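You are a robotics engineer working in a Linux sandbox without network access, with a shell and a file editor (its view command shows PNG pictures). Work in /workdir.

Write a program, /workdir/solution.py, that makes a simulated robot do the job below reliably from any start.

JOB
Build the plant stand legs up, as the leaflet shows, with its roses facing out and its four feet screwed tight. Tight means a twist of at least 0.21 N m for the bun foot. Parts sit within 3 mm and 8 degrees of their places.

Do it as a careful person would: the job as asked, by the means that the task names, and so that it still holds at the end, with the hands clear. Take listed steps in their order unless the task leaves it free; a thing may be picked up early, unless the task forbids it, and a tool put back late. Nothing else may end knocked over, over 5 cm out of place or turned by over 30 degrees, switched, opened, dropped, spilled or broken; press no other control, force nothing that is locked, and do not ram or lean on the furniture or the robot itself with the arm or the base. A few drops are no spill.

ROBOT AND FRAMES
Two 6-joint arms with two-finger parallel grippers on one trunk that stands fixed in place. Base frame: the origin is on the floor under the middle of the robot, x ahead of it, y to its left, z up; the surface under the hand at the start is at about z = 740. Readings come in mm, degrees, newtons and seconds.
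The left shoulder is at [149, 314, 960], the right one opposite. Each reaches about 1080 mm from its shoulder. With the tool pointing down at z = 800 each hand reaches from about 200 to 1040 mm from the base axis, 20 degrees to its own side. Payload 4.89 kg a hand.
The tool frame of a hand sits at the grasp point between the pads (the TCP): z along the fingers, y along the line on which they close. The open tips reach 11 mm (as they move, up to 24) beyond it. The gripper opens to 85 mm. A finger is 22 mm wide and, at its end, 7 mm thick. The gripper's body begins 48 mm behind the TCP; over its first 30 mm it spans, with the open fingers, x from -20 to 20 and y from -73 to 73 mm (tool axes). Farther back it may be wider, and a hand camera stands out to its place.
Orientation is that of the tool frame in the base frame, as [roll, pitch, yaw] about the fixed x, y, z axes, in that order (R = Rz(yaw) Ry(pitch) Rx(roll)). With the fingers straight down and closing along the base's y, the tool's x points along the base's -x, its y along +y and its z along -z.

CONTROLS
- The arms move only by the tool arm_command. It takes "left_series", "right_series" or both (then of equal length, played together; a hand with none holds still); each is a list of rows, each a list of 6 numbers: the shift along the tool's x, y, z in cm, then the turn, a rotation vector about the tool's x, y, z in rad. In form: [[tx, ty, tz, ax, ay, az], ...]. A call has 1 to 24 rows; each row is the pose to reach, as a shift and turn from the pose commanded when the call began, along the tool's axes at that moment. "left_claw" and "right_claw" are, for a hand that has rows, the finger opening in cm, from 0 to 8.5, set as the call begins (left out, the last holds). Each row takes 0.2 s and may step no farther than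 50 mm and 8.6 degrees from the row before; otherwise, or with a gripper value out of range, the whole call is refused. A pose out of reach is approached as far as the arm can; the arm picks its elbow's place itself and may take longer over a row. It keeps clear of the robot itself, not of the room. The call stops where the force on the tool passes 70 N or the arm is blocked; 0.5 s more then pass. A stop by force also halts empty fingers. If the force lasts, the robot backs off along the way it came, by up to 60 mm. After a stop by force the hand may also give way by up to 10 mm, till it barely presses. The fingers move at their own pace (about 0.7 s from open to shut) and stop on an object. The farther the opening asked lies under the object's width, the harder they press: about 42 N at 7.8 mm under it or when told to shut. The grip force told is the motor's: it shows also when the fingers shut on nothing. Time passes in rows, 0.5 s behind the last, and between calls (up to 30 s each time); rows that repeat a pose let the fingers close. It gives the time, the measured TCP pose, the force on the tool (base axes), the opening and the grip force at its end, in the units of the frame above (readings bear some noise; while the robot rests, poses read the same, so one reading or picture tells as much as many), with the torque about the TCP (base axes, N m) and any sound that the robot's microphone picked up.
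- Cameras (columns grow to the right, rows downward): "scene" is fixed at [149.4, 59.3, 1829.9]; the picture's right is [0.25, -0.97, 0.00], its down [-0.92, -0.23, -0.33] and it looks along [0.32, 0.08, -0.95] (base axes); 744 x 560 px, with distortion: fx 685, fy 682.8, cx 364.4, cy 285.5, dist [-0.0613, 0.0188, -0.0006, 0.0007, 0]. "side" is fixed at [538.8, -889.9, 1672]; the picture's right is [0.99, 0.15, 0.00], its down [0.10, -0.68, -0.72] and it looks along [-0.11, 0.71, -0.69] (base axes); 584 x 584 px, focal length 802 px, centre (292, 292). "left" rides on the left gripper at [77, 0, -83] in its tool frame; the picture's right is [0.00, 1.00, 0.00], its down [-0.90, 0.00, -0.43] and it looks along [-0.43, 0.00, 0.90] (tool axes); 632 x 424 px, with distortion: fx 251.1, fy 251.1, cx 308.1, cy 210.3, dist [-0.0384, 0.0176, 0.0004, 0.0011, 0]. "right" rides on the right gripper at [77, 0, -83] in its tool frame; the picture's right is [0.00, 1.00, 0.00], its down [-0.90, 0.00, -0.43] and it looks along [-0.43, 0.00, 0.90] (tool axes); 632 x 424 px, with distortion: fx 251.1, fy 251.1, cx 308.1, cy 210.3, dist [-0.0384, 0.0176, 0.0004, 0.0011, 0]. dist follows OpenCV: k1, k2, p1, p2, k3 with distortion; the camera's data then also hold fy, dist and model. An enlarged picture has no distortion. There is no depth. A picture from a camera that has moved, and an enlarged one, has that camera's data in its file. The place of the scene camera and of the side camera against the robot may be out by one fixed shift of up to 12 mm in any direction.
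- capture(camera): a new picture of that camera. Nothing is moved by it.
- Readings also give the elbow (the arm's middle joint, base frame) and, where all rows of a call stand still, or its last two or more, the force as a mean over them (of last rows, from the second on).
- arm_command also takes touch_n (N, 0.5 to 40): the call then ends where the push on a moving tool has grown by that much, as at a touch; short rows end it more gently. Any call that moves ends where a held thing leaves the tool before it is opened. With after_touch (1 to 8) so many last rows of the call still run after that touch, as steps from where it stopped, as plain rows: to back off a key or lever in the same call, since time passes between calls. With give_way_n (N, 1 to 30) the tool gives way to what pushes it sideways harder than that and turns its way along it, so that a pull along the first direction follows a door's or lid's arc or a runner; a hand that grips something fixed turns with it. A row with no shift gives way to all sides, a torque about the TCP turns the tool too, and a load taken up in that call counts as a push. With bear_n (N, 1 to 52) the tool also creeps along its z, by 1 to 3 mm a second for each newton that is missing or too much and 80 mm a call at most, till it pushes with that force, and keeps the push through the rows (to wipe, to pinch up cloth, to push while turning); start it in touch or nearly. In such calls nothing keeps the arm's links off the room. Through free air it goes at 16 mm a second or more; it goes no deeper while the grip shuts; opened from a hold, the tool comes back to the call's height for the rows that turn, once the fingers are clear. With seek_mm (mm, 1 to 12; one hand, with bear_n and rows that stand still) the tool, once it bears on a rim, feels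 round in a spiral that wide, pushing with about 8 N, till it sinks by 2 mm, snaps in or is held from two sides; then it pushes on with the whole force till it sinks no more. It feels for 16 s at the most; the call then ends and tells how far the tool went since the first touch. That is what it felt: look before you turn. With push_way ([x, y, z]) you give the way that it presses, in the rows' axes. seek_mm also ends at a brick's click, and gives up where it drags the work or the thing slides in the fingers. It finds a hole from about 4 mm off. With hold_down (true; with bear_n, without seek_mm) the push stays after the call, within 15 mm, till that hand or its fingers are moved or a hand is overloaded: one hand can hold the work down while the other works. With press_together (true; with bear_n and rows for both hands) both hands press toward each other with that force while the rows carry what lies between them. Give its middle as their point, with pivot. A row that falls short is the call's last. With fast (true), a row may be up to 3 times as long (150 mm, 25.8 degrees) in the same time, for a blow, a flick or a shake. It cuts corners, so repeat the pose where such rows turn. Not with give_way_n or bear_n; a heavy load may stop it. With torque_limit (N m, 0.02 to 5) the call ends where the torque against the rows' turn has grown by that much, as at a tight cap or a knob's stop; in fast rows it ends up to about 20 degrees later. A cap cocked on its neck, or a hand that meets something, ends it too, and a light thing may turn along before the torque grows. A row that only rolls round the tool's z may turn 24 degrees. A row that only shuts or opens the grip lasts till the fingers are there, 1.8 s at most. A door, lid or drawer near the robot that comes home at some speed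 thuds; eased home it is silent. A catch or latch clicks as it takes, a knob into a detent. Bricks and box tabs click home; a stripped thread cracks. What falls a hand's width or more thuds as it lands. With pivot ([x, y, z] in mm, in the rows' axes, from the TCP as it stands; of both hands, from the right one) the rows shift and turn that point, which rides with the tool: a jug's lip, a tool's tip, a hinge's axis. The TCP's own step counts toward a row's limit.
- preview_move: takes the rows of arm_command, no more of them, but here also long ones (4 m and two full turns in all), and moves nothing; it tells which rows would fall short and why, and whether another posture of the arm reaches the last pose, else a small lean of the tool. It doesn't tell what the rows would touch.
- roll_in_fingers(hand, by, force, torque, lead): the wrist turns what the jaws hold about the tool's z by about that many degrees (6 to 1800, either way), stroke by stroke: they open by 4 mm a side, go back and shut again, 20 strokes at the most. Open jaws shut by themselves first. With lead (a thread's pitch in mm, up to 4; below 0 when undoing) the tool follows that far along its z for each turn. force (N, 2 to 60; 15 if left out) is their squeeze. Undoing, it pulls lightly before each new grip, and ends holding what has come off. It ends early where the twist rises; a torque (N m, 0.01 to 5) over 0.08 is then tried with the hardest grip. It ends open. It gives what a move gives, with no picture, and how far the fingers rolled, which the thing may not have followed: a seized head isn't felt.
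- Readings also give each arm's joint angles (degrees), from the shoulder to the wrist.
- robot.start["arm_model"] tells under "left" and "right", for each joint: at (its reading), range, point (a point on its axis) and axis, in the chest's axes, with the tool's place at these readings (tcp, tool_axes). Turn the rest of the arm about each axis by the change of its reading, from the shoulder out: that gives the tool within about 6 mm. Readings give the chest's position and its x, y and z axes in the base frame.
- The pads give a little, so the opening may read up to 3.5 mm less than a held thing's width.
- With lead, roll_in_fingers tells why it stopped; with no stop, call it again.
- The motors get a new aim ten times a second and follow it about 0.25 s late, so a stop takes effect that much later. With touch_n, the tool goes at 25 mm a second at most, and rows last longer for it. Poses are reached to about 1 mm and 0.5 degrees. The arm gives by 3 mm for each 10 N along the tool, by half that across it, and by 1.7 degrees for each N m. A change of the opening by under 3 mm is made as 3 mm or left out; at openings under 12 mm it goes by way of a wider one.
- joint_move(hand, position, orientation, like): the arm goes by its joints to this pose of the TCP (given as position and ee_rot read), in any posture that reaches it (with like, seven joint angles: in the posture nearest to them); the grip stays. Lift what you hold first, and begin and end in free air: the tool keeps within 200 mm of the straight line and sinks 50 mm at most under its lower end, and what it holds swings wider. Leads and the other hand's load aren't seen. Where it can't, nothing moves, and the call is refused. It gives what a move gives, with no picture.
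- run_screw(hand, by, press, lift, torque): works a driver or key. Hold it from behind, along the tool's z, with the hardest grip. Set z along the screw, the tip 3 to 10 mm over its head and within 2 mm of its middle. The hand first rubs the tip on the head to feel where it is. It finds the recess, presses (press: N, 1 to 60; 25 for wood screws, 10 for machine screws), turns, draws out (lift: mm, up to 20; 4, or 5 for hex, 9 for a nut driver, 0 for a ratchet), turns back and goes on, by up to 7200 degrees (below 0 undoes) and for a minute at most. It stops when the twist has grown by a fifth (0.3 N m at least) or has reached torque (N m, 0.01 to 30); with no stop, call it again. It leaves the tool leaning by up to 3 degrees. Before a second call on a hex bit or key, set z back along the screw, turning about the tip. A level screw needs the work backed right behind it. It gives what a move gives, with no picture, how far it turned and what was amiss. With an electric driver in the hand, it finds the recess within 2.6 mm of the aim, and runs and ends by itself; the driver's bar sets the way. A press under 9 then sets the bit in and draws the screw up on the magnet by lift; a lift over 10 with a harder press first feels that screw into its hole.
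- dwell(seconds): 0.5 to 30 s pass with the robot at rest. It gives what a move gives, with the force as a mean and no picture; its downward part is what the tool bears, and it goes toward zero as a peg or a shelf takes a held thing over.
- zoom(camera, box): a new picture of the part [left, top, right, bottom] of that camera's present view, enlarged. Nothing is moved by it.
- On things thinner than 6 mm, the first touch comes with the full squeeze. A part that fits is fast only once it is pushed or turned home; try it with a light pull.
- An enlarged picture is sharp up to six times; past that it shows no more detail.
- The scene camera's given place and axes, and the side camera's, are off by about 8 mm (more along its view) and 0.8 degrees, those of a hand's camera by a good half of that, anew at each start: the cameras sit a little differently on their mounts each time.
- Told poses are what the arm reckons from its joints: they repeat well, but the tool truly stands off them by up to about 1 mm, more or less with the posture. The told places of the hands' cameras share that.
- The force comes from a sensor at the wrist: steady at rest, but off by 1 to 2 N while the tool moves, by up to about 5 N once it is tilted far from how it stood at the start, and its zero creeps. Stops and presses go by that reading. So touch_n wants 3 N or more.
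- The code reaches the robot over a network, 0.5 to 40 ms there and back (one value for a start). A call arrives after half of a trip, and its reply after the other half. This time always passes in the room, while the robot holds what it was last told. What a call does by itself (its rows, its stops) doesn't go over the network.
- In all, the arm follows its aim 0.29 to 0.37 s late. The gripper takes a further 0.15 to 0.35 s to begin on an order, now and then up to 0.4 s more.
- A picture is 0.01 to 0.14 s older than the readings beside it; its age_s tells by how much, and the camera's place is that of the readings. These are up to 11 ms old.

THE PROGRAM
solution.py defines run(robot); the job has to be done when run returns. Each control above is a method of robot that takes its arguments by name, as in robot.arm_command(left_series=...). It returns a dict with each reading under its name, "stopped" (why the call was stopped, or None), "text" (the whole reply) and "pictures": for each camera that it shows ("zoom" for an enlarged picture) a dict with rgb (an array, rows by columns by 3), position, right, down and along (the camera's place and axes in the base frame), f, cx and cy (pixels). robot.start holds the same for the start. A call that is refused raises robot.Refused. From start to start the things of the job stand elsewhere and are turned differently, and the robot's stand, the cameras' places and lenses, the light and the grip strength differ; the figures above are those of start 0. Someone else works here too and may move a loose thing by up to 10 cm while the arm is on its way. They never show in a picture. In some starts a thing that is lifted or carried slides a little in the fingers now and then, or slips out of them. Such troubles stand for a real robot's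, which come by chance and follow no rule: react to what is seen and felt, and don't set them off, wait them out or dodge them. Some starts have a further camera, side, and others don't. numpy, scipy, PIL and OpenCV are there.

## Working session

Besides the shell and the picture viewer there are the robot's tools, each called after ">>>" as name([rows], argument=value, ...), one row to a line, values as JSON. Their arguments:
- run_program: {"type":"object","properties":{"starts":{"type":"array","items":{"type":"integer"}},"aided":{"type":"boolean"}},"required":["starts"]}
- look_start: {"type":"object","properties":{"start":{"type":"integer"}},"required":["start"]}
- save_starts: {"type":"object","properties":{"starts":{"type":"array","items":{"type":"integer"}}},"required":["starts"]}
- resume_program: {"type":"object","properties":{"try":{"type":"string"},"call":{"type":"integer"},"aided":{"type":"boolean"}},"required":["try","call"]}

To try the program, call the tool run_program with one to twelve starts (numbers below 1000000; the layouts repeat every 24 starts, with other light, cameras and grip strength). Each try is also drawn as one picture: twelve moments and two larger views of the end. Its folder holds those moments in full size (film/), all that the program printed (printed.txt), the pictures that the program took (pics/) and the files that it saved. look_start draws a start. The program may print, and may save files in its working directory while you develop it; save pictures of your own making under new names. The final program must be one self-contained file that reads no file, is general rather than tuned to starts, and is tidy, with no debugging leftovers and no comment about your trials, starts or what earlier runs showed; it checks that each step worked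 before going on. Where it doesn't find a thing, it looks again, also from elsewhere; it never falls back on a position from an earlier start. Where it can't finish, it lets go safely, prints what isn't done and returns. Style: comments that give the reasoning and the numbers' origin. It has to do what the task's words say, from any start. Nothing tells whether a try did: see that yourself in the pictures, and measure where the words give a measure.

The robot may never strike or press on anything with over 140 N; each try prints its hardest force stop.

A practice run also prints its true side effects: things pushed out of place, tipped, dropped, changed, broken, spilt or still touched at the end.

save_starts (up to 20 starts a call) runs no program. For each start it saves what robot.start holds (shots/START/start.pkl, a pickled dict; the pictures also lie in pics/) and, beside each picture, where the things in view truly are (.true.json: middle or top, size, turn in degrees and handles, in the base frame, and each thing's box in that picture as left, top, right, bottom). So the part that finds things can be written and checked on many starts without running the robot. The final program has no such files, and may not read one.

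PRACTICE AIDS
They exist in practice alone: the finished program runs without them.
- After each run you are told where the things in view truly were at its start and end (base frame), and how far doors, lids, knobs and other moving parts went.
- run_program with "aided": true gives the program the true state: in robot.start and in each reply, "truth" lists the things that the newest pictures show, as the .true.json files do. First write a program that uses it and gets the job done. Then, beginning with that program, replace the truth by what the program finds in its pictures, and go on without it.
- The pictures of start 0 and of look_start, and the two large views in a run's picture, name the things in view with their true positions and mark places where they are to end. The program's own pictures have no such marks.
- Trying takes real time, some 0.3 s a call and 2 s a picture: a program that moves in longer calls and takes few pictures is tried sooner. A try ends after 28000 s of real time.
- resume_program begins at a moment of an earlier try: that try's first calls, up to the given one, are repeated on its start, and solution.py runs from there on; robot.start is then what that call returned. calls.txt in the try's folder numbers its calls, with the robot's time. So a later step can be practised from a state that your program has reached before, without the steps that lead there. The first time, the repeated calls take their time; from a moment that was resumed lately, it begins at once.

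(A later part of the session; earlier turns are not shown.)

```bash
cd /workdir; cat src/75_plan.py
```

```text
# ---------------------------------------------------------------- choosing how to grip

HOVER = 60.0        # the hand stops this far over a grip; it clears the pegs and every part's top
SIGHT = 45.0        # with a part this far over a rod, the hand's camera sees the tip past it
SPARE = 16.0        # the fingers open this much wider than the part
LEAST_GAP = -2.0    # as a last resort the hand may use up this much of the obstacles' margins
NO_ARM = np.array([[0, 0, -1e4, 0]])


def raised(T, height):
    return shift(z=height) @ T


class Hold:
    """A way to grip a part: the tool's pose in the part's frame, the width between the pads, a cost."""

    def __init__(self, tool, width, cost, spare=SPARE):
        self.tool, self.width, self.cost, self.opening = tool, width, cost, width + spare
        # Fingers that shut farther than this are empty; a block taken by its corners may turn to two thirds of that width.
        self.least = 0.55 * width


def holds(width, frames, rows):
    """Each row gives x and z of the point between the fingertips, the hand's lean, and the cost."""
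    return [Hold(frame @ hand_pose((x, 0, z), 0, lean) @ shift(z=-tip_reach(width)), width, cost)
            for x, z, lean, cost in rows for frame in frames]


def both_ways(*rows):
    return [(sign * x, z, sign * lean, cost) for x, z, lean, cost in rows for sign in (1, -1)]


def turns(step):
    return [turn("z", a) for a in range(0, 360, step)]


# A block goes far down its rod, so the hand leans to let the rod pass between palm and camera, or behind the plug.
# An apron is taken off its middle, which puts the nearer rod's tip in the nook under the camera's stalk.
# A rail is taken beside its notch, the camera over one hole. The steep leans serve for far and fallen parts.
HOLDS = {
    BLOCKS: holds(32, turns(90), [(-4, 24, -20, 0), (-3, 18, 40, 4), (-5, 18, 55, 7), (5, 18, -60, 7), (0, 14, 0, 1),
                                  (-2, 15, 20, 2), (4, 16, -40, 3), (4, 24, -70, 9)] + both_ways((5, 27, 30, 8), (5, 26, 45, 9))),
    APRONS: holds(14, turns(180), [(22, 25, 0, 0), (0, 20, 0, 1), (-22, 20, 0, 2)] + both_ways(
        (-4, 20, 25, 3), (-8, 18, 45, 6), (42, 20, 0, 7), (38, 20, 25, 8), (35, 18, 45, 9), (35, 22, 62, 10))),
    LEGS: holds(27, [LEVEL], [(0, 57, 0, 0)] + both_ways((-6, 62, 20, 2), (-9, 62, 32, 3), (-12, 62, 45, 4), (-9, 66, 75, 9), *(
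        (x, z + dz, lean, cost + abs(dz) / 7) for dz in (0, -20, 20) for x, z, lean, cost in
        ((-4, 58, 45, 5), (-6, 52, 60, 6), (-9, 45, 90, 3), (-6, 40, 120, 5), (-4, 34, 135, 6))))),
    RAILS: holds(20, [LEVEL, RAIL_FLIP], [(28, 2.5, 0, 0), (-28, 2.5, 0, 2)] + both_ways(
        (24, 6.6, 25, 4), (-24, 6.6, 25, 4), (24, 9.8, 45, 8), (-24, 9.8, 45, 8), (55, 2.5, 0, 6), (55, 6.6, 25, 10))),
    FEET: holds(32, [LEVEL], [(0, 3.5, 0, 0)] + both_ways(
        (-2.6, 6, 20, 2), (-3.5, 8.3, 32, 3), (-4.5, 10.3, 45, 4), (-5, 12, 57, 6), (-5, 13, 66, 8), (-9, 13, 90, 4), (-4.5, 16, 135, 6))),
}
# Turns that leave each part as it was.
SAME = {BLOCKS: [LEVEL, shift(z=BLOCK_HEIGHT) @ turn("z", 90) @ FLIPPED], LEGS: turns(12), FEET: turns(12), RAILS: turns(180),
        APRONS: [LEVEL, shift(z=APRON_HEIGHT) @ turn("y", 180)]}


# Where no usual hold fits, the pads may meet a part anywhere between these two points.
SPINES = {BLOCKS: [(0, 0, 12), (0, 0, 29)], APRONS: [(-46, 0, 19.5), (46, 0, 19.5)], LEGS: [(0, 0, 15), (0, 0, 80)],
          RAILS: [(-100, 0, 6), (100, 0, 6)], FEET: [(0, 0, 12), (0, 0, 15)]}


class Grip:
    """One hand at a part that has a given pose.

    The hand comes and goes through the offsets in `out`; it lets go `early` above that pose.
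    """

    def __init__(self, hand, hold, pose, out=(HOVER * UP,), early=0.0):
        self.hand, self.hold, self.pose, self.out, self.early = hand, hold, pose, list(out), early
        self.tool, self.cost = pose @ hold.tool, 0.0

    def way(self, stride=22.0):
        """Tool poses from the grip outward."""
        steps = [0 * UP]
        for offset in self.out:
            steps += list(np.linspace(steps[-1], offset, int(np.ceil(norm(offset - steps[-1]) / stride)) + 1)[1:])
        return [shift(*step) @ self.tool for step in steps]


def free_grip(hand, part, numbers):
    """A grip from five numbers between -1 and 1; the fingers always close level."""
    along, side, lean, deep, across = numbers
    a, b = apply(part.pose, SPINES[part.kind])
    # Something long that lies flat has to be taken across; a block may be taken by its corners.
    side = heading(b - a) + 180 * (side < 0) if norm((b - a)[:2]) > 40 else 200 * side
    tool = hand_pose((a + b + along * (b - a)) / 2, side, 72 * lean)
    width = 2 * round(np.ptp(apply(part.pose, part.shape.hull) @ tool[:3, 1]) / 2)
    # The fingertips reach 4 to 14 mm past that point, and it stays 5 mm inside the pads' edges.
    tool = tool @ shift(6 * across, 0, 9 + 5 * deep - tip_reach(width))
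    cost = abs(across) + 1.5 * (1 - deep) + abs(lean) + 0.02 * norm((b - a)[:2]) * abs(along)
    # A leg has to come straight off its peg, an apron out of its rack.
    clear = {LEGS: [24 * UP], APRONS: [12 * UP]}.get(part.kind, [])
    return Grip(hand, Hold(inverse(part.pose) @ tool, width, cost, 10), part.pose, clear)


class Planner:
    """Chooses hands and grips for the site as it is now; each check is made once."""

    def __init__(self, rig, site):
        self.rig, self.site = rig, site
        self.known = {}

    def _room(self, hand, without):
        return Room(self.rig.arms[hand], self.site.solids(*without), NO_ARM)

    @staticmethod
    def _gaps(room, grip, enough):
        """The open hand's gap to each obstacle on the way to a grip, and the joint angles there; None if out of reach."""
        Q = []
        for T in grip.way():
            Q.append(room.arm.solve(raised(T, grip.early)))
            if Q[-1] is None:
                return None, None
        Q, skin = np.array(Q), hand_skin(grip.hold.opening)
        gaps = room.gaps(Q[:1], skin, enough)[0]
        if gaps.min() > -5 and len(Q) > 1:
            gaps = np.minimum(gaps, room.gaps(Q[1:], skin, enough).min(0))
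        return gaps, Q

    def _best(self, hand, hold, poses, without, rise, early=0.0):
        """The cheapest of these poses for a hand to grip at, coming straight down from that height, or None."""
        room = self._room(hand, without)
        grips = []
        # With the camera toward the shoulder the wrist is in the middle of its range; try those first.
        for pose in sorted(poses, key=lambda T: (T @ hold.tool)[:3, 0] @ unit(T[:3, 3] - room.arm.shoulder)):
            grip = Grip(hand, hold, pose, [(rise - early) * UP], early)
            tilt = np.degrees(np.arccos(np.clip(-grip.tool[2, 2], -1, 1)))
            gaps, Q = self._gaps(room, grip, 8.0) if tilt < 77 and abs(grip.tool[2, 1]) < 0.3 else (None, None)
            if gaps is not None and gaps.min() > 0.5:
                gaps = np.minimum(gaps, room.gaps(Q[:1], hand_skin(hold.width), 8.0)[0])
            if gaps is not None and gaps.min() > 0.5:
                # The arm needs play for corrections; fingertips close over the bench are no fault.
                strain = 0.5 * np.sum(8 - gaps[1:]) + 0.3 * max(15 - room.arm.play(Q), 0) + 0.005 * abs(Q[0, 5])
                grip.cost = strain + 0.03 * tilt + 0.2 * early
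                grips.append(grip)
                if strain < 1.5 * len(grips):
                    break
        return min(grips, key=lambda g: g.cost, default=None)

    def squeeze_in(self, part, *without):
        """Search all ways of pinching a part for the one with most room; gives that room and the grip."""
        def room_at(grip):
            gaps, Q = self._gaps(room, grip, 12.0)
            if gaps is None:
                # Lead the search toward poses with the wrist nearer to the shoulder.
                return -100 - 0.1 * norm(apply(grip.tool, [0, 0, -room.arm.tool]) - shoulder), 0.0
            # The part itself and the bench only have to be missed, also as the tips swing forward in shutting.
            return min(gaps[2:].min(), 12 + 12 * min(gaps[:2].min() - 2, 0)), room.arm.play(Q)

        def fault(numbers):
            grip = free_grip(hand, part, numbers)
            gap, play = room_at(grip)
            return grip.hold.cost - gap - 0.2 * min(play, 12)

        best = (-np.inf, None)
        for hand in sorted(HANDS, key=lambda h: norm(self.rig.arms[h].shoulder - part.middle)):
            room = Room(self.rig.arms[hand], [part.solid(0.0)] + self.site.solids(part, *without), NO_ARM)
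            shoulder = room.arm.shoulder
            if best[0] > 6 or norm(shoulder - part.middle) > room.arm.reach:
                break
            numbers = differential_evolution(fault, [(-1, 1)] * 5, strategy="randtobest1bin", popsize=30, maxiter=40, tol=0,
                                             recombination=0.9, polish=False, seed=int(self.rig.reading["time"])).x
            grip = free_grip(hand, part, numbers)
            # The way out is the freest of straight up and eight slanting ones, for the hand and for the part.
            ways = [Grip(hand, grip.hold, part.pose, grip.out + [apply(turn("z", a), [r, 0, HOVER])])
                    for r, a in [(0, 0)] + [(45, a) for a in range(0, 360, 45)]]
            around, load = self._room(hand, (part, *without)), apply(inverse(grip.hold.tool), part.kind.skin)
            grip = max(ways, key=lambda g: room_at(g)[0] + min(around.gap_along(g.way(12)[1 + 2 * len(grip.out):], load), 2)
                       + 0.3 * around.gap_along(g.way()[-1:], hand_skin(g.hold.opening), 20.0))
            best = max(best, (room_at(grip)[0], grip), key=lambda b: b[0])
        return best

    def _once(self, key, work):
            self.known[key] = work()

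    def on_bench(self, hand, hold, part, pose, *without):
        """A grip on a part that rests at this pose, or None."""
        rise = HOVER
        if self.site.on_stand(apply(pose, part.shape.middle)):
            rise = max(HOVER, self.site.stand.pose[2, 3] + ROD_TIP + 20 - seat_height(part.kind, pose))
        return self._once((hand, hold, part, pose.tobytes(), without), lambda: self._best(
            hand, hold, [pose @ S for S in SAME[part.kind]], (part, *without), rise))

    def on_stand(self, hand, hold, kind, seat):
        """A grip with which a part goes to this seat, or None."""
        def work():
            pose = self.site.stand.pose @ seat
            poses, rise = [pose @ S for S in SAME[kind] if S[2, 2] > 0], ROD_TIP + SIGHT - seat_height(kind, seat)
            if kind is FEET and hold.tool[2, 2] > -0.999:
                # A foot is screwed on by the wrist, so the hand has to be on its axis.
                return None
            grips = (self._best(hand, hold, poses, (), rise, early) for early in ((0, 7, 14, 21) if kind in (BLOCKS, APRONS) else (0,)))
            return min(itertools.islice(filter(None, grips), 2), key=lambda g: g.cost, default=None)
        return self._once((hand, hold, seat.tobytes()), work)

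    def finishes(self, hand, hold, kind, seats):
        grips = [(self.on_stand(hand, hold, kind, seat), seat) for seat in seats]
        return min((g for g in grips if g[0]), key=lambda g: g[0].cost, default=None)

    def direct(self, parts, seats, busy):
        """The cheapest way from the bench straight to a seat: (part, pick, put, seat), or None."""
        best, least = None, np.inf
        for hold, hand in itertools.product(sorted(HOLDS[parts[0].kind], key=lambda h: h.cost), HANDS):
            cost = hold.cost + 3 * (hand != busy)
            for part in parts:
                pick = cost < least and self.on_bench(hand, hold, part, part.pose)
                put = pick and cost + pick.cost < least and self.finishes(hand, hold, part.kind, seats)
                if put and cost + pick.cost + put[0].cost < least:
                    best, least = (part, pick, *put), cost + pick.cost + put[0].cost
        return best

    def picks(self, part, *without):
        grips = [self.on_bench(hand, hold, part, part.pose, *without) for hold in HOLDS[part.kind] for hand in HANDS]
        return sorted(filter(None, grips), key=lambda g: g.cost + g.hold.cost)

    def resting_places(self, part, tilts):
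        """Poses in which a part can be set down on the bare bench, the better places first."""
        for spot, tilt in itertools.product(self.site.free_spots(part)[:14], tilts):
            round_here = part.kind in (LEGS, FEET) and abs(tilt[2, 2]) > 0.9
            for yaw in [LEVEL] if round_here else turns(30):
                if self.site.has_room(part, spot @ yaw @ tilt):
                    yield spot @ yaw @ tilt

    def set_down(self, part, picks, tilts, useful):
        """A way to a place on the bench at which `useful` gives a cost: (part, pick, put, None), or None."""
        best, least, found = None, np.inf, 0
        for pose in self.resting_places(part, tilts):
            for pick in picks[:6]:
                put = self.on_bench(pick.hand, pick.hold, part, pose)
                if put:
                    cost = pick.hold.cost + pick.cost + put.cost + useful(pose)
                    found += cost < np.inf
                    if cost < least:
                        best, least = (part, pick, put, None), cost
                    break
            if found >= 8:
                break
        return best

    def regrip(self, part, seats):
        """A move after which the part can go straight to a seat; else one that leaves it nearer to upright."""
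        kind, picks = part.kind, self.picks(part)
        if not picks:
            return None
        ends = [(hold.cost + put[0].cost, hand, hold) for hold in HOLDS[kind] for hand in HANDS
                for put in [self.finishes(hand, hold, kind, seats)] if put]
        ends.sort(key=lambda end: end[0])

        def finishing(pose):
            return next((cost + grip.cost for cost, hand, hold in ends
                         for grip in [self.on_bench(hand, hold, part, pose)] if grip), np.inf)

        upright, as_it_is = kind.resting(seats[0]), kind.resting(part.pose)
        lying = [tilts[0] for tilts, _ in kind.rests if abs(tilts[0][2, 2]) < 0.5 and part.pose[2, 2] < -0.5]
        for tilts in ([upright], [as_it_is], lying):
            plan = self.set_down(part, picks, tilts, finishing)
            if plan:
                return plan
        return self.set_down(part, picks, lying, lambda pose: 0.0)

    def fetch(self, part, keep_from=(), depth=2):
        """A move that brings a part out into the open, or that first takes away a neighbour in the way of that."""
        picks, neighbours = self.picks(part), self.site.neighbours(part)
        if not picks:
            gap, pick = self.squeeze_in(part)
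            wider, freer = self.squeeze_in(part, *neighbours) if gap < 6 and depth else (gap, pick)
            for other in neighbours if wider > max(gap + 2, LEAST_GAP) else ():
                in_the_way = self._gaps(Room(self.rig.arms[freer.hand], [other.solid(2.5)], NO_ARM), freer, 12.0)[0][0] < min(wider, 6)
                plan = in_the_way and self.fetch(other, (part, *keep_from), depth - 1)
                if plan:
                    return plan
            picks = [pick] if gap > LEAST_GAP else []

        def openness(pose):
            # In the open the plainest hold works, and the part is well away from where it was in the way.
            if any(norm(pose[:3, 3] - other.middle) < 180 for other in (part, *keep_from)):
                return np.inf
            return min((grip.cost for hand in HANDS for grip in [self.on_bench(hand, HOLDS[part.kind][0], part, pose)] if grip), default=20.0)

        return picks and self.set_down(part, picks, [part.kind.resting(part.pose)], openness)

    def fetch_early(self):
        """A move for a part that no usual hold would reach any more past the finished stand, or None."""
        later = copy.copy(self.site)
        later.clutter = self.site.clutter + [(kind.shape, later.stand.pose @ seat, 1.5) for kind, seats, _ in STEPS for seat in seats]
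        planner = Planner(self.rig, later)
        cut_off = (part for part in later.loose(*PARTS) if not any(
            planner.on_bench(hand, hold, part, part.pose, *later.neighbours(part)) for hold in HOLDS[part.kind] for hand in HANDS))
        return next(filter(None, map(self.fetch, cut_off)), None)

    def next_move(self, parts, seats, busy):
        def plans():
            yield not self.site.built_in() and self.fetch_early()
            yield self.direct(parts, seats, busy)
            yield from (self.regrip(part, seats) for part in parts)
            yield from map(self.fetch, parts)
        return next(filter(None, plans()), None)


# ---------------------------------------------------------------- the leaflet's steps
# Seats are poses in the top's frame.

def seat_height(kind, seat):
    return apply(seat, kind.shape.hull)[:, 2].min()


def at_corners(z):
    return [turn("z", a) @ shift(-ROD_PITCH, -ROD_PITCH, z) for a in (0, 90, 180, 270)]


RAIL_SEAT = BOARD + BLOCK_HEIGHT + LEG_HEIGHT
# Each step gives the kind of part, the seats that it may take, and how many go on.
STEPS = [
    (BLOCKS, at_corners(BOARD), 4),
    (APRONS, [turn("z", a) @ shift(0, -ROD_PITCH, BOARD) for a in (0, 90, 180, 270)], 4),
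    (LEGS, at_corners(BOARD + BLOCK_HEIGHT), 4),
    (RAILS, [turn("z", a) @ shift(z=RAIL_SEAT) for a in (45, 135)], 1),
    (RAILS, [turn("z", a) @ shift(z=RAIL_SEAT) @ RAIL_FLIP for a in (45, 135)], 1),
    (FEET, at_corners(RAIL_SEAT + RAIL_HEIGHT), 4),
]
```

```bash
cd /workdir; cat src/40_arm.py src/60_bench.py
```

```text
# ---------------------------------------------------------------- the arms and their room

HANDS = ("left", "right")
# The beam that carries the arms, and the mast behind it.
TRUNK = Shape(hidden=[box(-140, 165, -555, 555, 700, 800), box(-160, 60, -110, 110, 800, 2000)])
# A part that tips in the fingers turns about the patch where the pads' ends press on it.
PADS = shift(z=17)


def tip_reach(opening):
    """How far the fingertips lie beyond the TCP: each finger swings on a 57 mm link."""
    return np.sqrt(57.0 ** 2 - (opening / 2 - 5) ** 2) - 32.3


def finger_boxes(opening):
    """Both fingers with their links, and the palm, in the tool frame; measured with the other hand's camera."""
    h, tip = opening / 2, tip_reach(opening)
    elbow = 64.5 + 0.13 * opening
    finger = [box(-11, 11, h, h + 7.5, tip - 38, tip), box(-9, 9, h, h + 14, tip - 45, tip - 6.5),
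              box(-15, 15, h + 2, h + 34, tip - 62, tip - 44), box(-19.5, 19.5, h / 2 + 4, h + 12, -90, tip - 52),
              box(-15, 15, h + 15, (h + 34 + elbow) / 2, -80, tip - 58), box(-15, 15, 40, elbow, -98, tip - 76)]
    return finger + [np.sort(b * [1, -1, 1], 0) for b in finger] + [box(-20, 20, -42, 42, -105, -56), box(-3, 3, -42, 42, -56, -48)]


@functools.cache
def hand_skin(opening):
    """Points over the whole hand: fingers, wrist coupling, its plug, and the camera on its stalk."""
    palm, plug = box(-20, 20, -42, 42, -56, -48), box(-57, -33, -18, 18, -126, -84)
    camera = [box(36, 53, -6, 6, -130, -112), box(53, 70, -6, 6, -122, -104), box(64, 102, -13, 13, -120, -84)]
    return Shape(hidden=finger_boxes(opening) + [palm, plug] + camera, turned=[(0, 0, [(-165, 38), (-101, 38)])]).skin(6)


class Arm:
    """A six-joint arm whose right one mirrors the left; lengths come from the robot's own arm model."""

    def __init__(self, hand, start):
        model = start["arm_model"][hand]
        self.mirror = np.array([1.0, 1.0 if hand == "left" else -1.0, 1.0])
        points = np.array(model["point"]) * self.mirror
        self.base = points[0] + np.array(start["chest position"]) * self.mirror
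        sideways = np.array(model["axis"][1]) * self.mirror
        sideways *= -np.sign(sideways @ (points[1] - points[0]))
        self.offsets = (points - points[0]) @ sideways
        flat = points - np.outer(self.offsets, sideways)
        self.upper, self.fore = norm(flat[3] - flat[1]), norm(flat[4] - flat[3])
        self.wrist = abs((points[6] - points[5]) @ (np.array(model["axis"][5]) * self.mirror))
        self.tool = abs((np.array(model["tcp"]) - model["point"][5]) @ np.array(model["axis"][6]))
        self.shoulder = self.base * self.mirror
        # No fingertip gets farther from the shoulder than this.
        self.reach = np.hypot(self.upper + self.fore + np.hypot(self.wrist, self.tool), self.offsets[5]) + 30
        # Stay off the joints' ends, the stretched elbow and the wrist's two singular angles.
        self.limits = np.delete(np.array(model["range"]), 2, 0) + [6, -6]
        self.limits[2, 0], self.limits[4] = 10, (20, 160)

    def solve(self, T):
        """Joint angles (elbow up) for a tool pose, or None."""
        x, z, tcp = T[:3, 0] * self.mirror, T[:3, 2] * self.mirror, T[:3, 3] * self.mirror
        centre = tcp - self.tool * z - self.base
        radius = np.hypot(*centre[:2])
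        if radius < 1.4 * abs(self.offsets[5]):
            return None
        swing = np.arctan2(centre[1], centre[0]) - np.arcsin(self.offsets[5] / radius)
        ahead, side = np.array([[np.cos(swing), np.sin(swing), 0], [-np.sin(swing), np.cos(swing), 0]])
        pitch = np.arctan2(-z @ ahead, -z[2])
        link = np.cos(pitch) * ahead - [0, 0, np.sin(pitch)]
        end = centre - self.wrist * link
        r, h = end @ ahead, end[2]
        cos = (r * r + h * h - self.upper ** 2 - self.fore ** 2) / (2 * self.upper * self.fore)
        if abs(cos) > 1:
            return None
        bend = np.arccos(cos)
        lift = np.arctan2(r, h) - np.arctan2(self.fore * np.sin(bend), self.upper + self.fore * cos)
        roll = np.arctan2(np.cross(link, x) @ z, -link @ x)
        q = np.degrees([-swing, lift, bend, lift + bend - pitch, np.arccos(np.clip(-z @ side, -1, 1)), roll])
        return q if np.all((q >= self.limits[:, 0]) & (q <= self.limits[:, 1])) else None

    def play(self, Q):
        """How far the joints are from their limits, at the least."""
        return np.minimum(Q - self.limits[:, 0], self.limits[:, 1] - Q).min()

    def place(self, Q):
        """Tool poses for rows of joint angles, and balls (x, y, z, radius) that cover the links."""
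        swing, lift, bend, dip, fold, roll = np.radians(np.atleast_2d(Q)).T[:, :, None]
        up = np.array([0, 0, 1.0])
        ahead = np.cos(swing) * [1, 0, 0] - np.sin(swing) * [0, 1, 0]
        side = np.cross(up, ahead)
        elbow = self.base + self.upper * (np.sin(lift) * ahead + np.cos(lift) * up)
        end = elbow + self.fore * (np.sin(lift + bend) * ahead + np.cos(lift + bend) * up)
        pitch = lift + bend - dip
        link = np.cos(pitch) * ahead - np.sin(pitch) * up
        z = -np.sin(fold) * (np.sin(pitch) * ahead + np.cos(pitch) * up) - np.cos(fold) * side
        x = -np.cos(roll) * link + np.sin(roll) * np.cross(z, link)
        knee = end + self.offsets[5] * side
        centre = knee + self.wrist * link
        tcp = centre + self.tool * z
        outer, inner = self.offsets[1] * side, self.offsets[3] * side
        base = self.base + 0 * side
        # Tubes and joint housings from the shoulder out, the radii 3 mm up for the dips between balls; then the hand.
        # Touched against a wall, the forearm proves as thick as its elbow all along, and 12 mm longer than it looks.
        links = [(base - 130 * up, base + 15 * up, 66, 3), (base, base + 1.15 * outer, 66, 3),
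                 (base + outer, elbow + outer, 62, 12), (elbow + 1.15 * outer, elbow + inner, 66, 4),
                 (elbow + inner, end + inner + 12 * unit(end - elbow), 61, 15), (end + inner + 25 * side, knee, 43, 7),
                 (knee - 25 * link, centre, 43, 6), (centre - 25 * z, centre + 80 * z, 42, 6),
                 (tcp - 130 * z, tcp - 20 * z, 62, 3), (tcp - 100 * z + 83 * x, tcp - 115 * z + 55 * x, 25, 2)]
        balls = []
        for a, b, radius, n in links:
            middles = (a[:, None] + np.linspace(0, 1, n)[:, None] * (b - a)[:, None]) * self.mirror
            balls.append(np.concatenate([middles, np.full(middles.shape[:2] + (1,), radius)], 2))
        T = np.tile(np.eye(4), (len(x), 1, 1))
        T[:, :3, 0], T[:, :3, 2], T[:, :3, 3] = x * self.mirror, z * self.mirror, tcp * self.mirror
        T[:, :3, 1] = np.cross(T[:, :3, 2], T[:, :3, 0])
        return T, np.concatenate(balls, 1)


# Slices of the balls that Arm.place gives.
INNER_LINKS, MOVING_LINKS, HAND_BALLS = slice(0, 34), slice(6, 56), slice(56, 61)


def ball_gap(a, b):
    """Least gap between two sets of balls, for each row of the first."""
    return (norm(a[:, :, None, :3] - b[..., None, :, :3]) - a[:, :, None, 3] - b[..., None, :, 3]).min((1, 2))


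class Room:
    """What one arm has to keep clear of: solids (shape, pose, margin) and the other arm's balls."""

    def __init__(self, arm, solids, other_arm):
        self.arm, self.other_arm = arm, other_arm
        self.solids = [(shape, inverse(T), margin) for shape, T, margin in solids]

    def gaps(self, Q, skin, enough=25.0):
        """The gap left beyond each obstacle's margin, up to `enough`, for each row of joint angles."""
        T, balls = self.arm.place(Q)
        links = balls[:, MOVING_LINKS]
        gaps = np.full((len(self.solids) + 2, len(T)), enough)
        gaps[-1] = ball_gap(balls[:, 6:], self.other_arm) - 30
        gaps[-2] = ball_gap(balls[:, HAND_BALLS], balls[:, INNER_LINKS])
        middle = np.array([15.0, 0.0, -70.0])
        spread = norm(skin - middle).max()
        middles = T[:, :3, :3] @ middle + T[:, :3, 3]
        for gap, (shape, U, margin) in zip(gaps, self.solids):
            for points, radii, rows in self._near(shape, U, margin + enough, T, skin, middles, spread, links):
                np.minimum.at(gap, rows, shape.distance(points) - radii - margin)
        return np.minimum(gaps.T, enough)

    @staticmethod
    def _near(shape, U, reach, T, skin, middles, spread, links):
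        """The points of hand and links that come near a solid, in its frame, with radii and rows."""
        def outside(points):
            return largest(np.abs(points - shape.middle) - (shape.bounds[1] - shape.middle))

        points = apply(U, links[..., :3])
        near = outside(points) < links[..., 3] + reach
        if near.any():
            yield points[near], links[..., 3][near], np.nonzero(near)[0]
        rows = np.flatnonzero(outside(apply(U, middles)) < spread + reach)
        if len(rows):
            local = U @ T[rows]
            points = skin @ local[:, :3, :3].transpose(0, 2, 1) + local[:, None, :3, 3]
            near = outside(points) < reach
            if near.any():
                yield points[near], 0.0, rows[np.nonzero(near)[0]]

    def gap_along(self, poses, skin, enough=8.0):
        """Least gap at these tool poses; far below zero where the arm cannot take one of them."""
        Q = [self.arm.solve(T) for T in poses]
        if any(q is None for q in Q):
            return -1000.0
        return self.gaps(np.array(Q), skin, enough).min()

    def is_free(self, a, b, skin, margin):
        """Whether the straight way between two sets of joint angles keeps the margin."""
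        n = int(np.abs(b - a) @ [12, 12, 9, 5, 4, 2] / 12) + 2
        Q = np.linspace(a, b, n)
        return all(np.all(self.gaps(Q[k::4], skin, 13.0) >= margin) for k in (2, 0, 1, 3) if k < n)

    def route(self, start, goal, skin, thorough=True):
        """Joint angles to pass through from start to goal, or None."""
        ends = np.array([start, goal])
        # Keep 12 mm in hand; where an end of the way is nearer to an obstacle, come no nearer than that.
        margin = np.minimum(12.0, self.gaps(ends, skin).min(0) - 0.5)
        if self.is_free(start, goal, skin, margin):
            return [start, goal]
        # Next simplest is up, across and down; near full stretch the arm has to draw in as it rises.
        tools = self.arm.place(ends)[0]
        inward = unit((self.arm.shoulder - tools[:, :3, 3]) * [1, 1, 0])
        for rise, draw in itertools.product((0, 40, 80, 130, 190), (0, 70, 160)):
            top = tools[:, 2, 3].max() + rise
            raised = [self.arm.solve(shift(*draw * d + [0, 0, top - T[2, 3]]) @ T) for T, d in zip(tools, inward)]
            if all(q is not None for q in raised):
                way = [start, *raised, goal]
                if all(self.is_free(a, b, skin, margin) for a, b in zip(way, way[1:])):
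                    return self._shorten(way, skin, margin)
        way = self._grow_trees(start, goal, skin, margin) if thorough else None
        return way and self._shorten(way, skin, margin)

    def _shorten(self, way, skin, margin):
        short, at = [way[0]], 0
        while at < len(way) - 1:
            at = next(k for k in range(len(way) - 1, at, -1) if k == at + 1 or self.is_free(way[at], way[k], skin, margin))
            short.append(way[at])
        return short

    def _grow_trees(self, start, goal, skin, margin):
        """Random trees from both ends, over postures in which the fingers still point downward."""
        random = np.random.default_rng(0)
        trees = [[[start]], [[goal]]]
        low, high = np.minimum(start, goal), np.maximum(start, goal)
        slack = np.array([30, 35, 40, 50, 30, 60])
        low, high = np.maximum(low - slack, self.arm.limits[:, 0]), np.minimum(high + slack, self.arm.limits[:, 1])
        for k in range(600):
            aim = random.uniform(low, high)
            if abs(aim[1] + aim[2] - aim[3]) > 60:
                continue
            reached = []
            for tree, stride in ((trees[k % 2], 25), (trees[1 - k % 2], 400)):
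                branch = min(tree, key=lambda b: norm(b[-1] - aim))
                aim = branch[-1] + (aim - branch[-1]) * min(1, stride / norm(aim - branch[-1]))
                if not self.is_free(branch[-1], aim, skin, margin):
                    break
                tree.append(branch + [aim])
                reached.append(tree[-1])
            if len(reached) == 2:
                first, second = reached[::-1] if k % 2 else reached
                return first + second[-2::-1]
        return None



# ---------------------------------------------------------------- the bench
# Its frame lies at the top's front left corner, x toward the back wall; the top stretches along -y.

TABLE_HEIGHT, BENCH_DEPTH = 740.0, 600.0
KIT_WIDTH = 1000.0      # the stretch of the bench, from its left end, on which parts are looked for
BACK_ROW = 375.0        # leaflets stand behind this line
BENCH = Shape(boxes=[box(0, BENCH_DEPTH, -1600, 0, -30, 0)], step=12, bevel=1.0)
# The left wall stands 3 to 6 mm off the top.
WALLS = Shape(hidden=[box(BENCH_DEPTH, 900, -2500, 300, -800, 1500), box(-1500, 900, 2, 300, -800, 1500)])
# Until the things on the bench are known, all of it counts as filled to the rods' or a leaflet's height.
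UNKNOWN = Shape(hidden=[box(0, BENCH_DEPTH, -1600, 0, 0, ROD_TIP), box(BACK_ROW, BENCH_DEPTH, -1600, 0, 0, 265)])
BEYOND = Shape(hidden=[box(0, BENCH_DEPTH, -1600, -KIT_WIDTH, 0, 120), box(BACK_ROW, BENCH_DEPTH, -1600, -KIT_WIDTH, 0, 265)])


def grid(xs, ys, z=0.0):
    return np.stack(np.broadcast_arrays(xs[:, None], ys[None, :], z), -1)


def kit_area(bench, step=25.0, z=0.0):
    return apply(bench, grid(np.arange(0, BENCH_DEPTH + 1, step), np.arange(-KIT_WIDTH, 1, step), z).reshape(-1, 3))


def ramp(values, low, high):
    return np.clip((values - low) / (high - low), 0, 1)


def tones(rgb):
    """Shade, warmth and greenness as logarithms, in which a change of the light is a mere offset."""
    return np.log(rgb + 8) @ np.array([[1 / 3, 1, -0.5], [1 / 3, 0, 1], [1 / 3, -1, -0.5]], np.float32)


def behind(eye, points, balls):
    """Which points a set of balls hides from the eye; there may be several sets."""
    offset = (balls[..., :3] - eye).astype(np.float32)
    along = offset @ unit(points - eye).astype(np.float32).T
    return np.any(along ** 2 > np.sum(offset ** 2, -1, keepdims=True) - balls[..., 3:] ** 2, -2)


def find_bench(view):
    """Where the top's own colour ends along three sides, with brighter, warmer walls at the left and behind."""
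    rows, columns = view.rgb.shape[:2]
    middle = tones(view.rgb[rows // 4:-rows // 4, columns // 4:-columns // 4]).reshape(-1, 3)
    middle = middle[middle[:, 0] < np.median(middle[:, 0])]
    top = np.median(middle[middle[:, 1] < np.median(middle[:, 1])], 0)

    def search(frames, xs, ys, strictness):
        step = xs[1] - xs[0]
        depth, length, best = round(BENCH_DEPTH / step), int(900 / step), []
        for frame in frames:
            points = apply(frame, grid(xs, ys))
            tone, seen = tones(view.colours(points)) - top, view.clear(points)
            like_top = cv2.blur(np.float32(norm(tone * [1.2, 12, 12]) < 1), (3, 3)) * seen
            along_x, along_y = (np.roll(tone, -1, k) - np.roll(tone, 1, k) for k in (0, 1))
            end = np.clip(along_y @ [2.5, 4, 0] - 0.15, 0, 1) * np.roll(like_top, 2, 1)
            back = np.clip(along_x @ [2.5, 4, 0] - 0.15, 0, 1) * np.roll(like_top, 2, 0)
            front = np.clip(5 * np.abs(along_x[..., 0]) - 0.3, 0, 1) * np.roll(like_top, -2, 0)
            # The leaflet's edges are long bright steps too, but more of the top lies beyond them.
            beyond = strictness * cv2.blur(like_top, (5, 5))
            end, back = end - np.roll(beyond, -6, 1), back - np.roll(beyond, -6, 0)
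            end, back, front = np.cumsum(end * seen, 0), np.cumsum(back * seen, 1), np.cumsum(front * seen, 1)
            back, front = (sums[:, length:] - sums[:, :-length] for sums in (back, front))
            merit = (end[depth:] - end[:-depth])[:, length:] + back[depth:] + 0.7 * front[:-depth]
            i, j = np.unravel_index(merit.argmax(), merit.shape)
            best.append((merit[i, j], frame @ shift(xs[i], ys[j + length])))
        return max(best, key=lambda b: b[0])[1]

    rough = search([shift(z=TABLE_HEIGHT) @ turn("z", a) for a in range(-70, 71, 2)],
                   np.arange(-100, 1500, 10.0), np.arange(-900, 1300, 10.0), 1.5)
    return search([rough @ turn("z", a) for a in np.arange(-2, 2.1, 0.25)],
                  np.arange(-30, 630, 3.0), np.arange(-930, 30, 3.0), 0.0)


def rest_poses(arm, other, bench, eye):
    """Tool poses and joint angles for an idle arm, best first: out of the scene camera's and the other arm's way."""
    def reachable(which, points):
        poses = [hand_pose(p, heading(which.shoulder - p)) for p in points]
        return [(T, q) for T in poses for q in [which.solve(T)] if q is not None]

    base = shift(*arm.shoulder[:2])
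    found = reachable(arm, [apply(base @ turn("z", bearing), [radius, 0, z]) for bearing, radius, z in
                            itertools.product(range(-120, 121, 15), (260, 330, 420, 520), (1000, 1070, 1150))])
    balls = arm.place([q for _, q in found])[1]
    hidden = behind(eye, np.vstack([kit_area(bench, 50), kit_area(bench, 100, 100)]), balls).mean(1)
    work = kit_area(bench, 130, 150)
    work = reachable(other, work[apply(inverse(bench), work)[:, 0] < BACK_ROW + 30])
    crowding = np.zeros(len(found))
    for _, q in work:
        crowding += ramp(-ball_gap(balls[:, 6::2], other.place(q)[1][0, 6::2]), -110, -40) / len(work)
    toward = norm(np.array([T[:2, 3] for T, _ in found]) - apply(bench, [200, -450, 0])[:2])
    return [found[k] for k in np.argsort(3000 * hidden + 600 * crowding + 0.1 * toward)]
```

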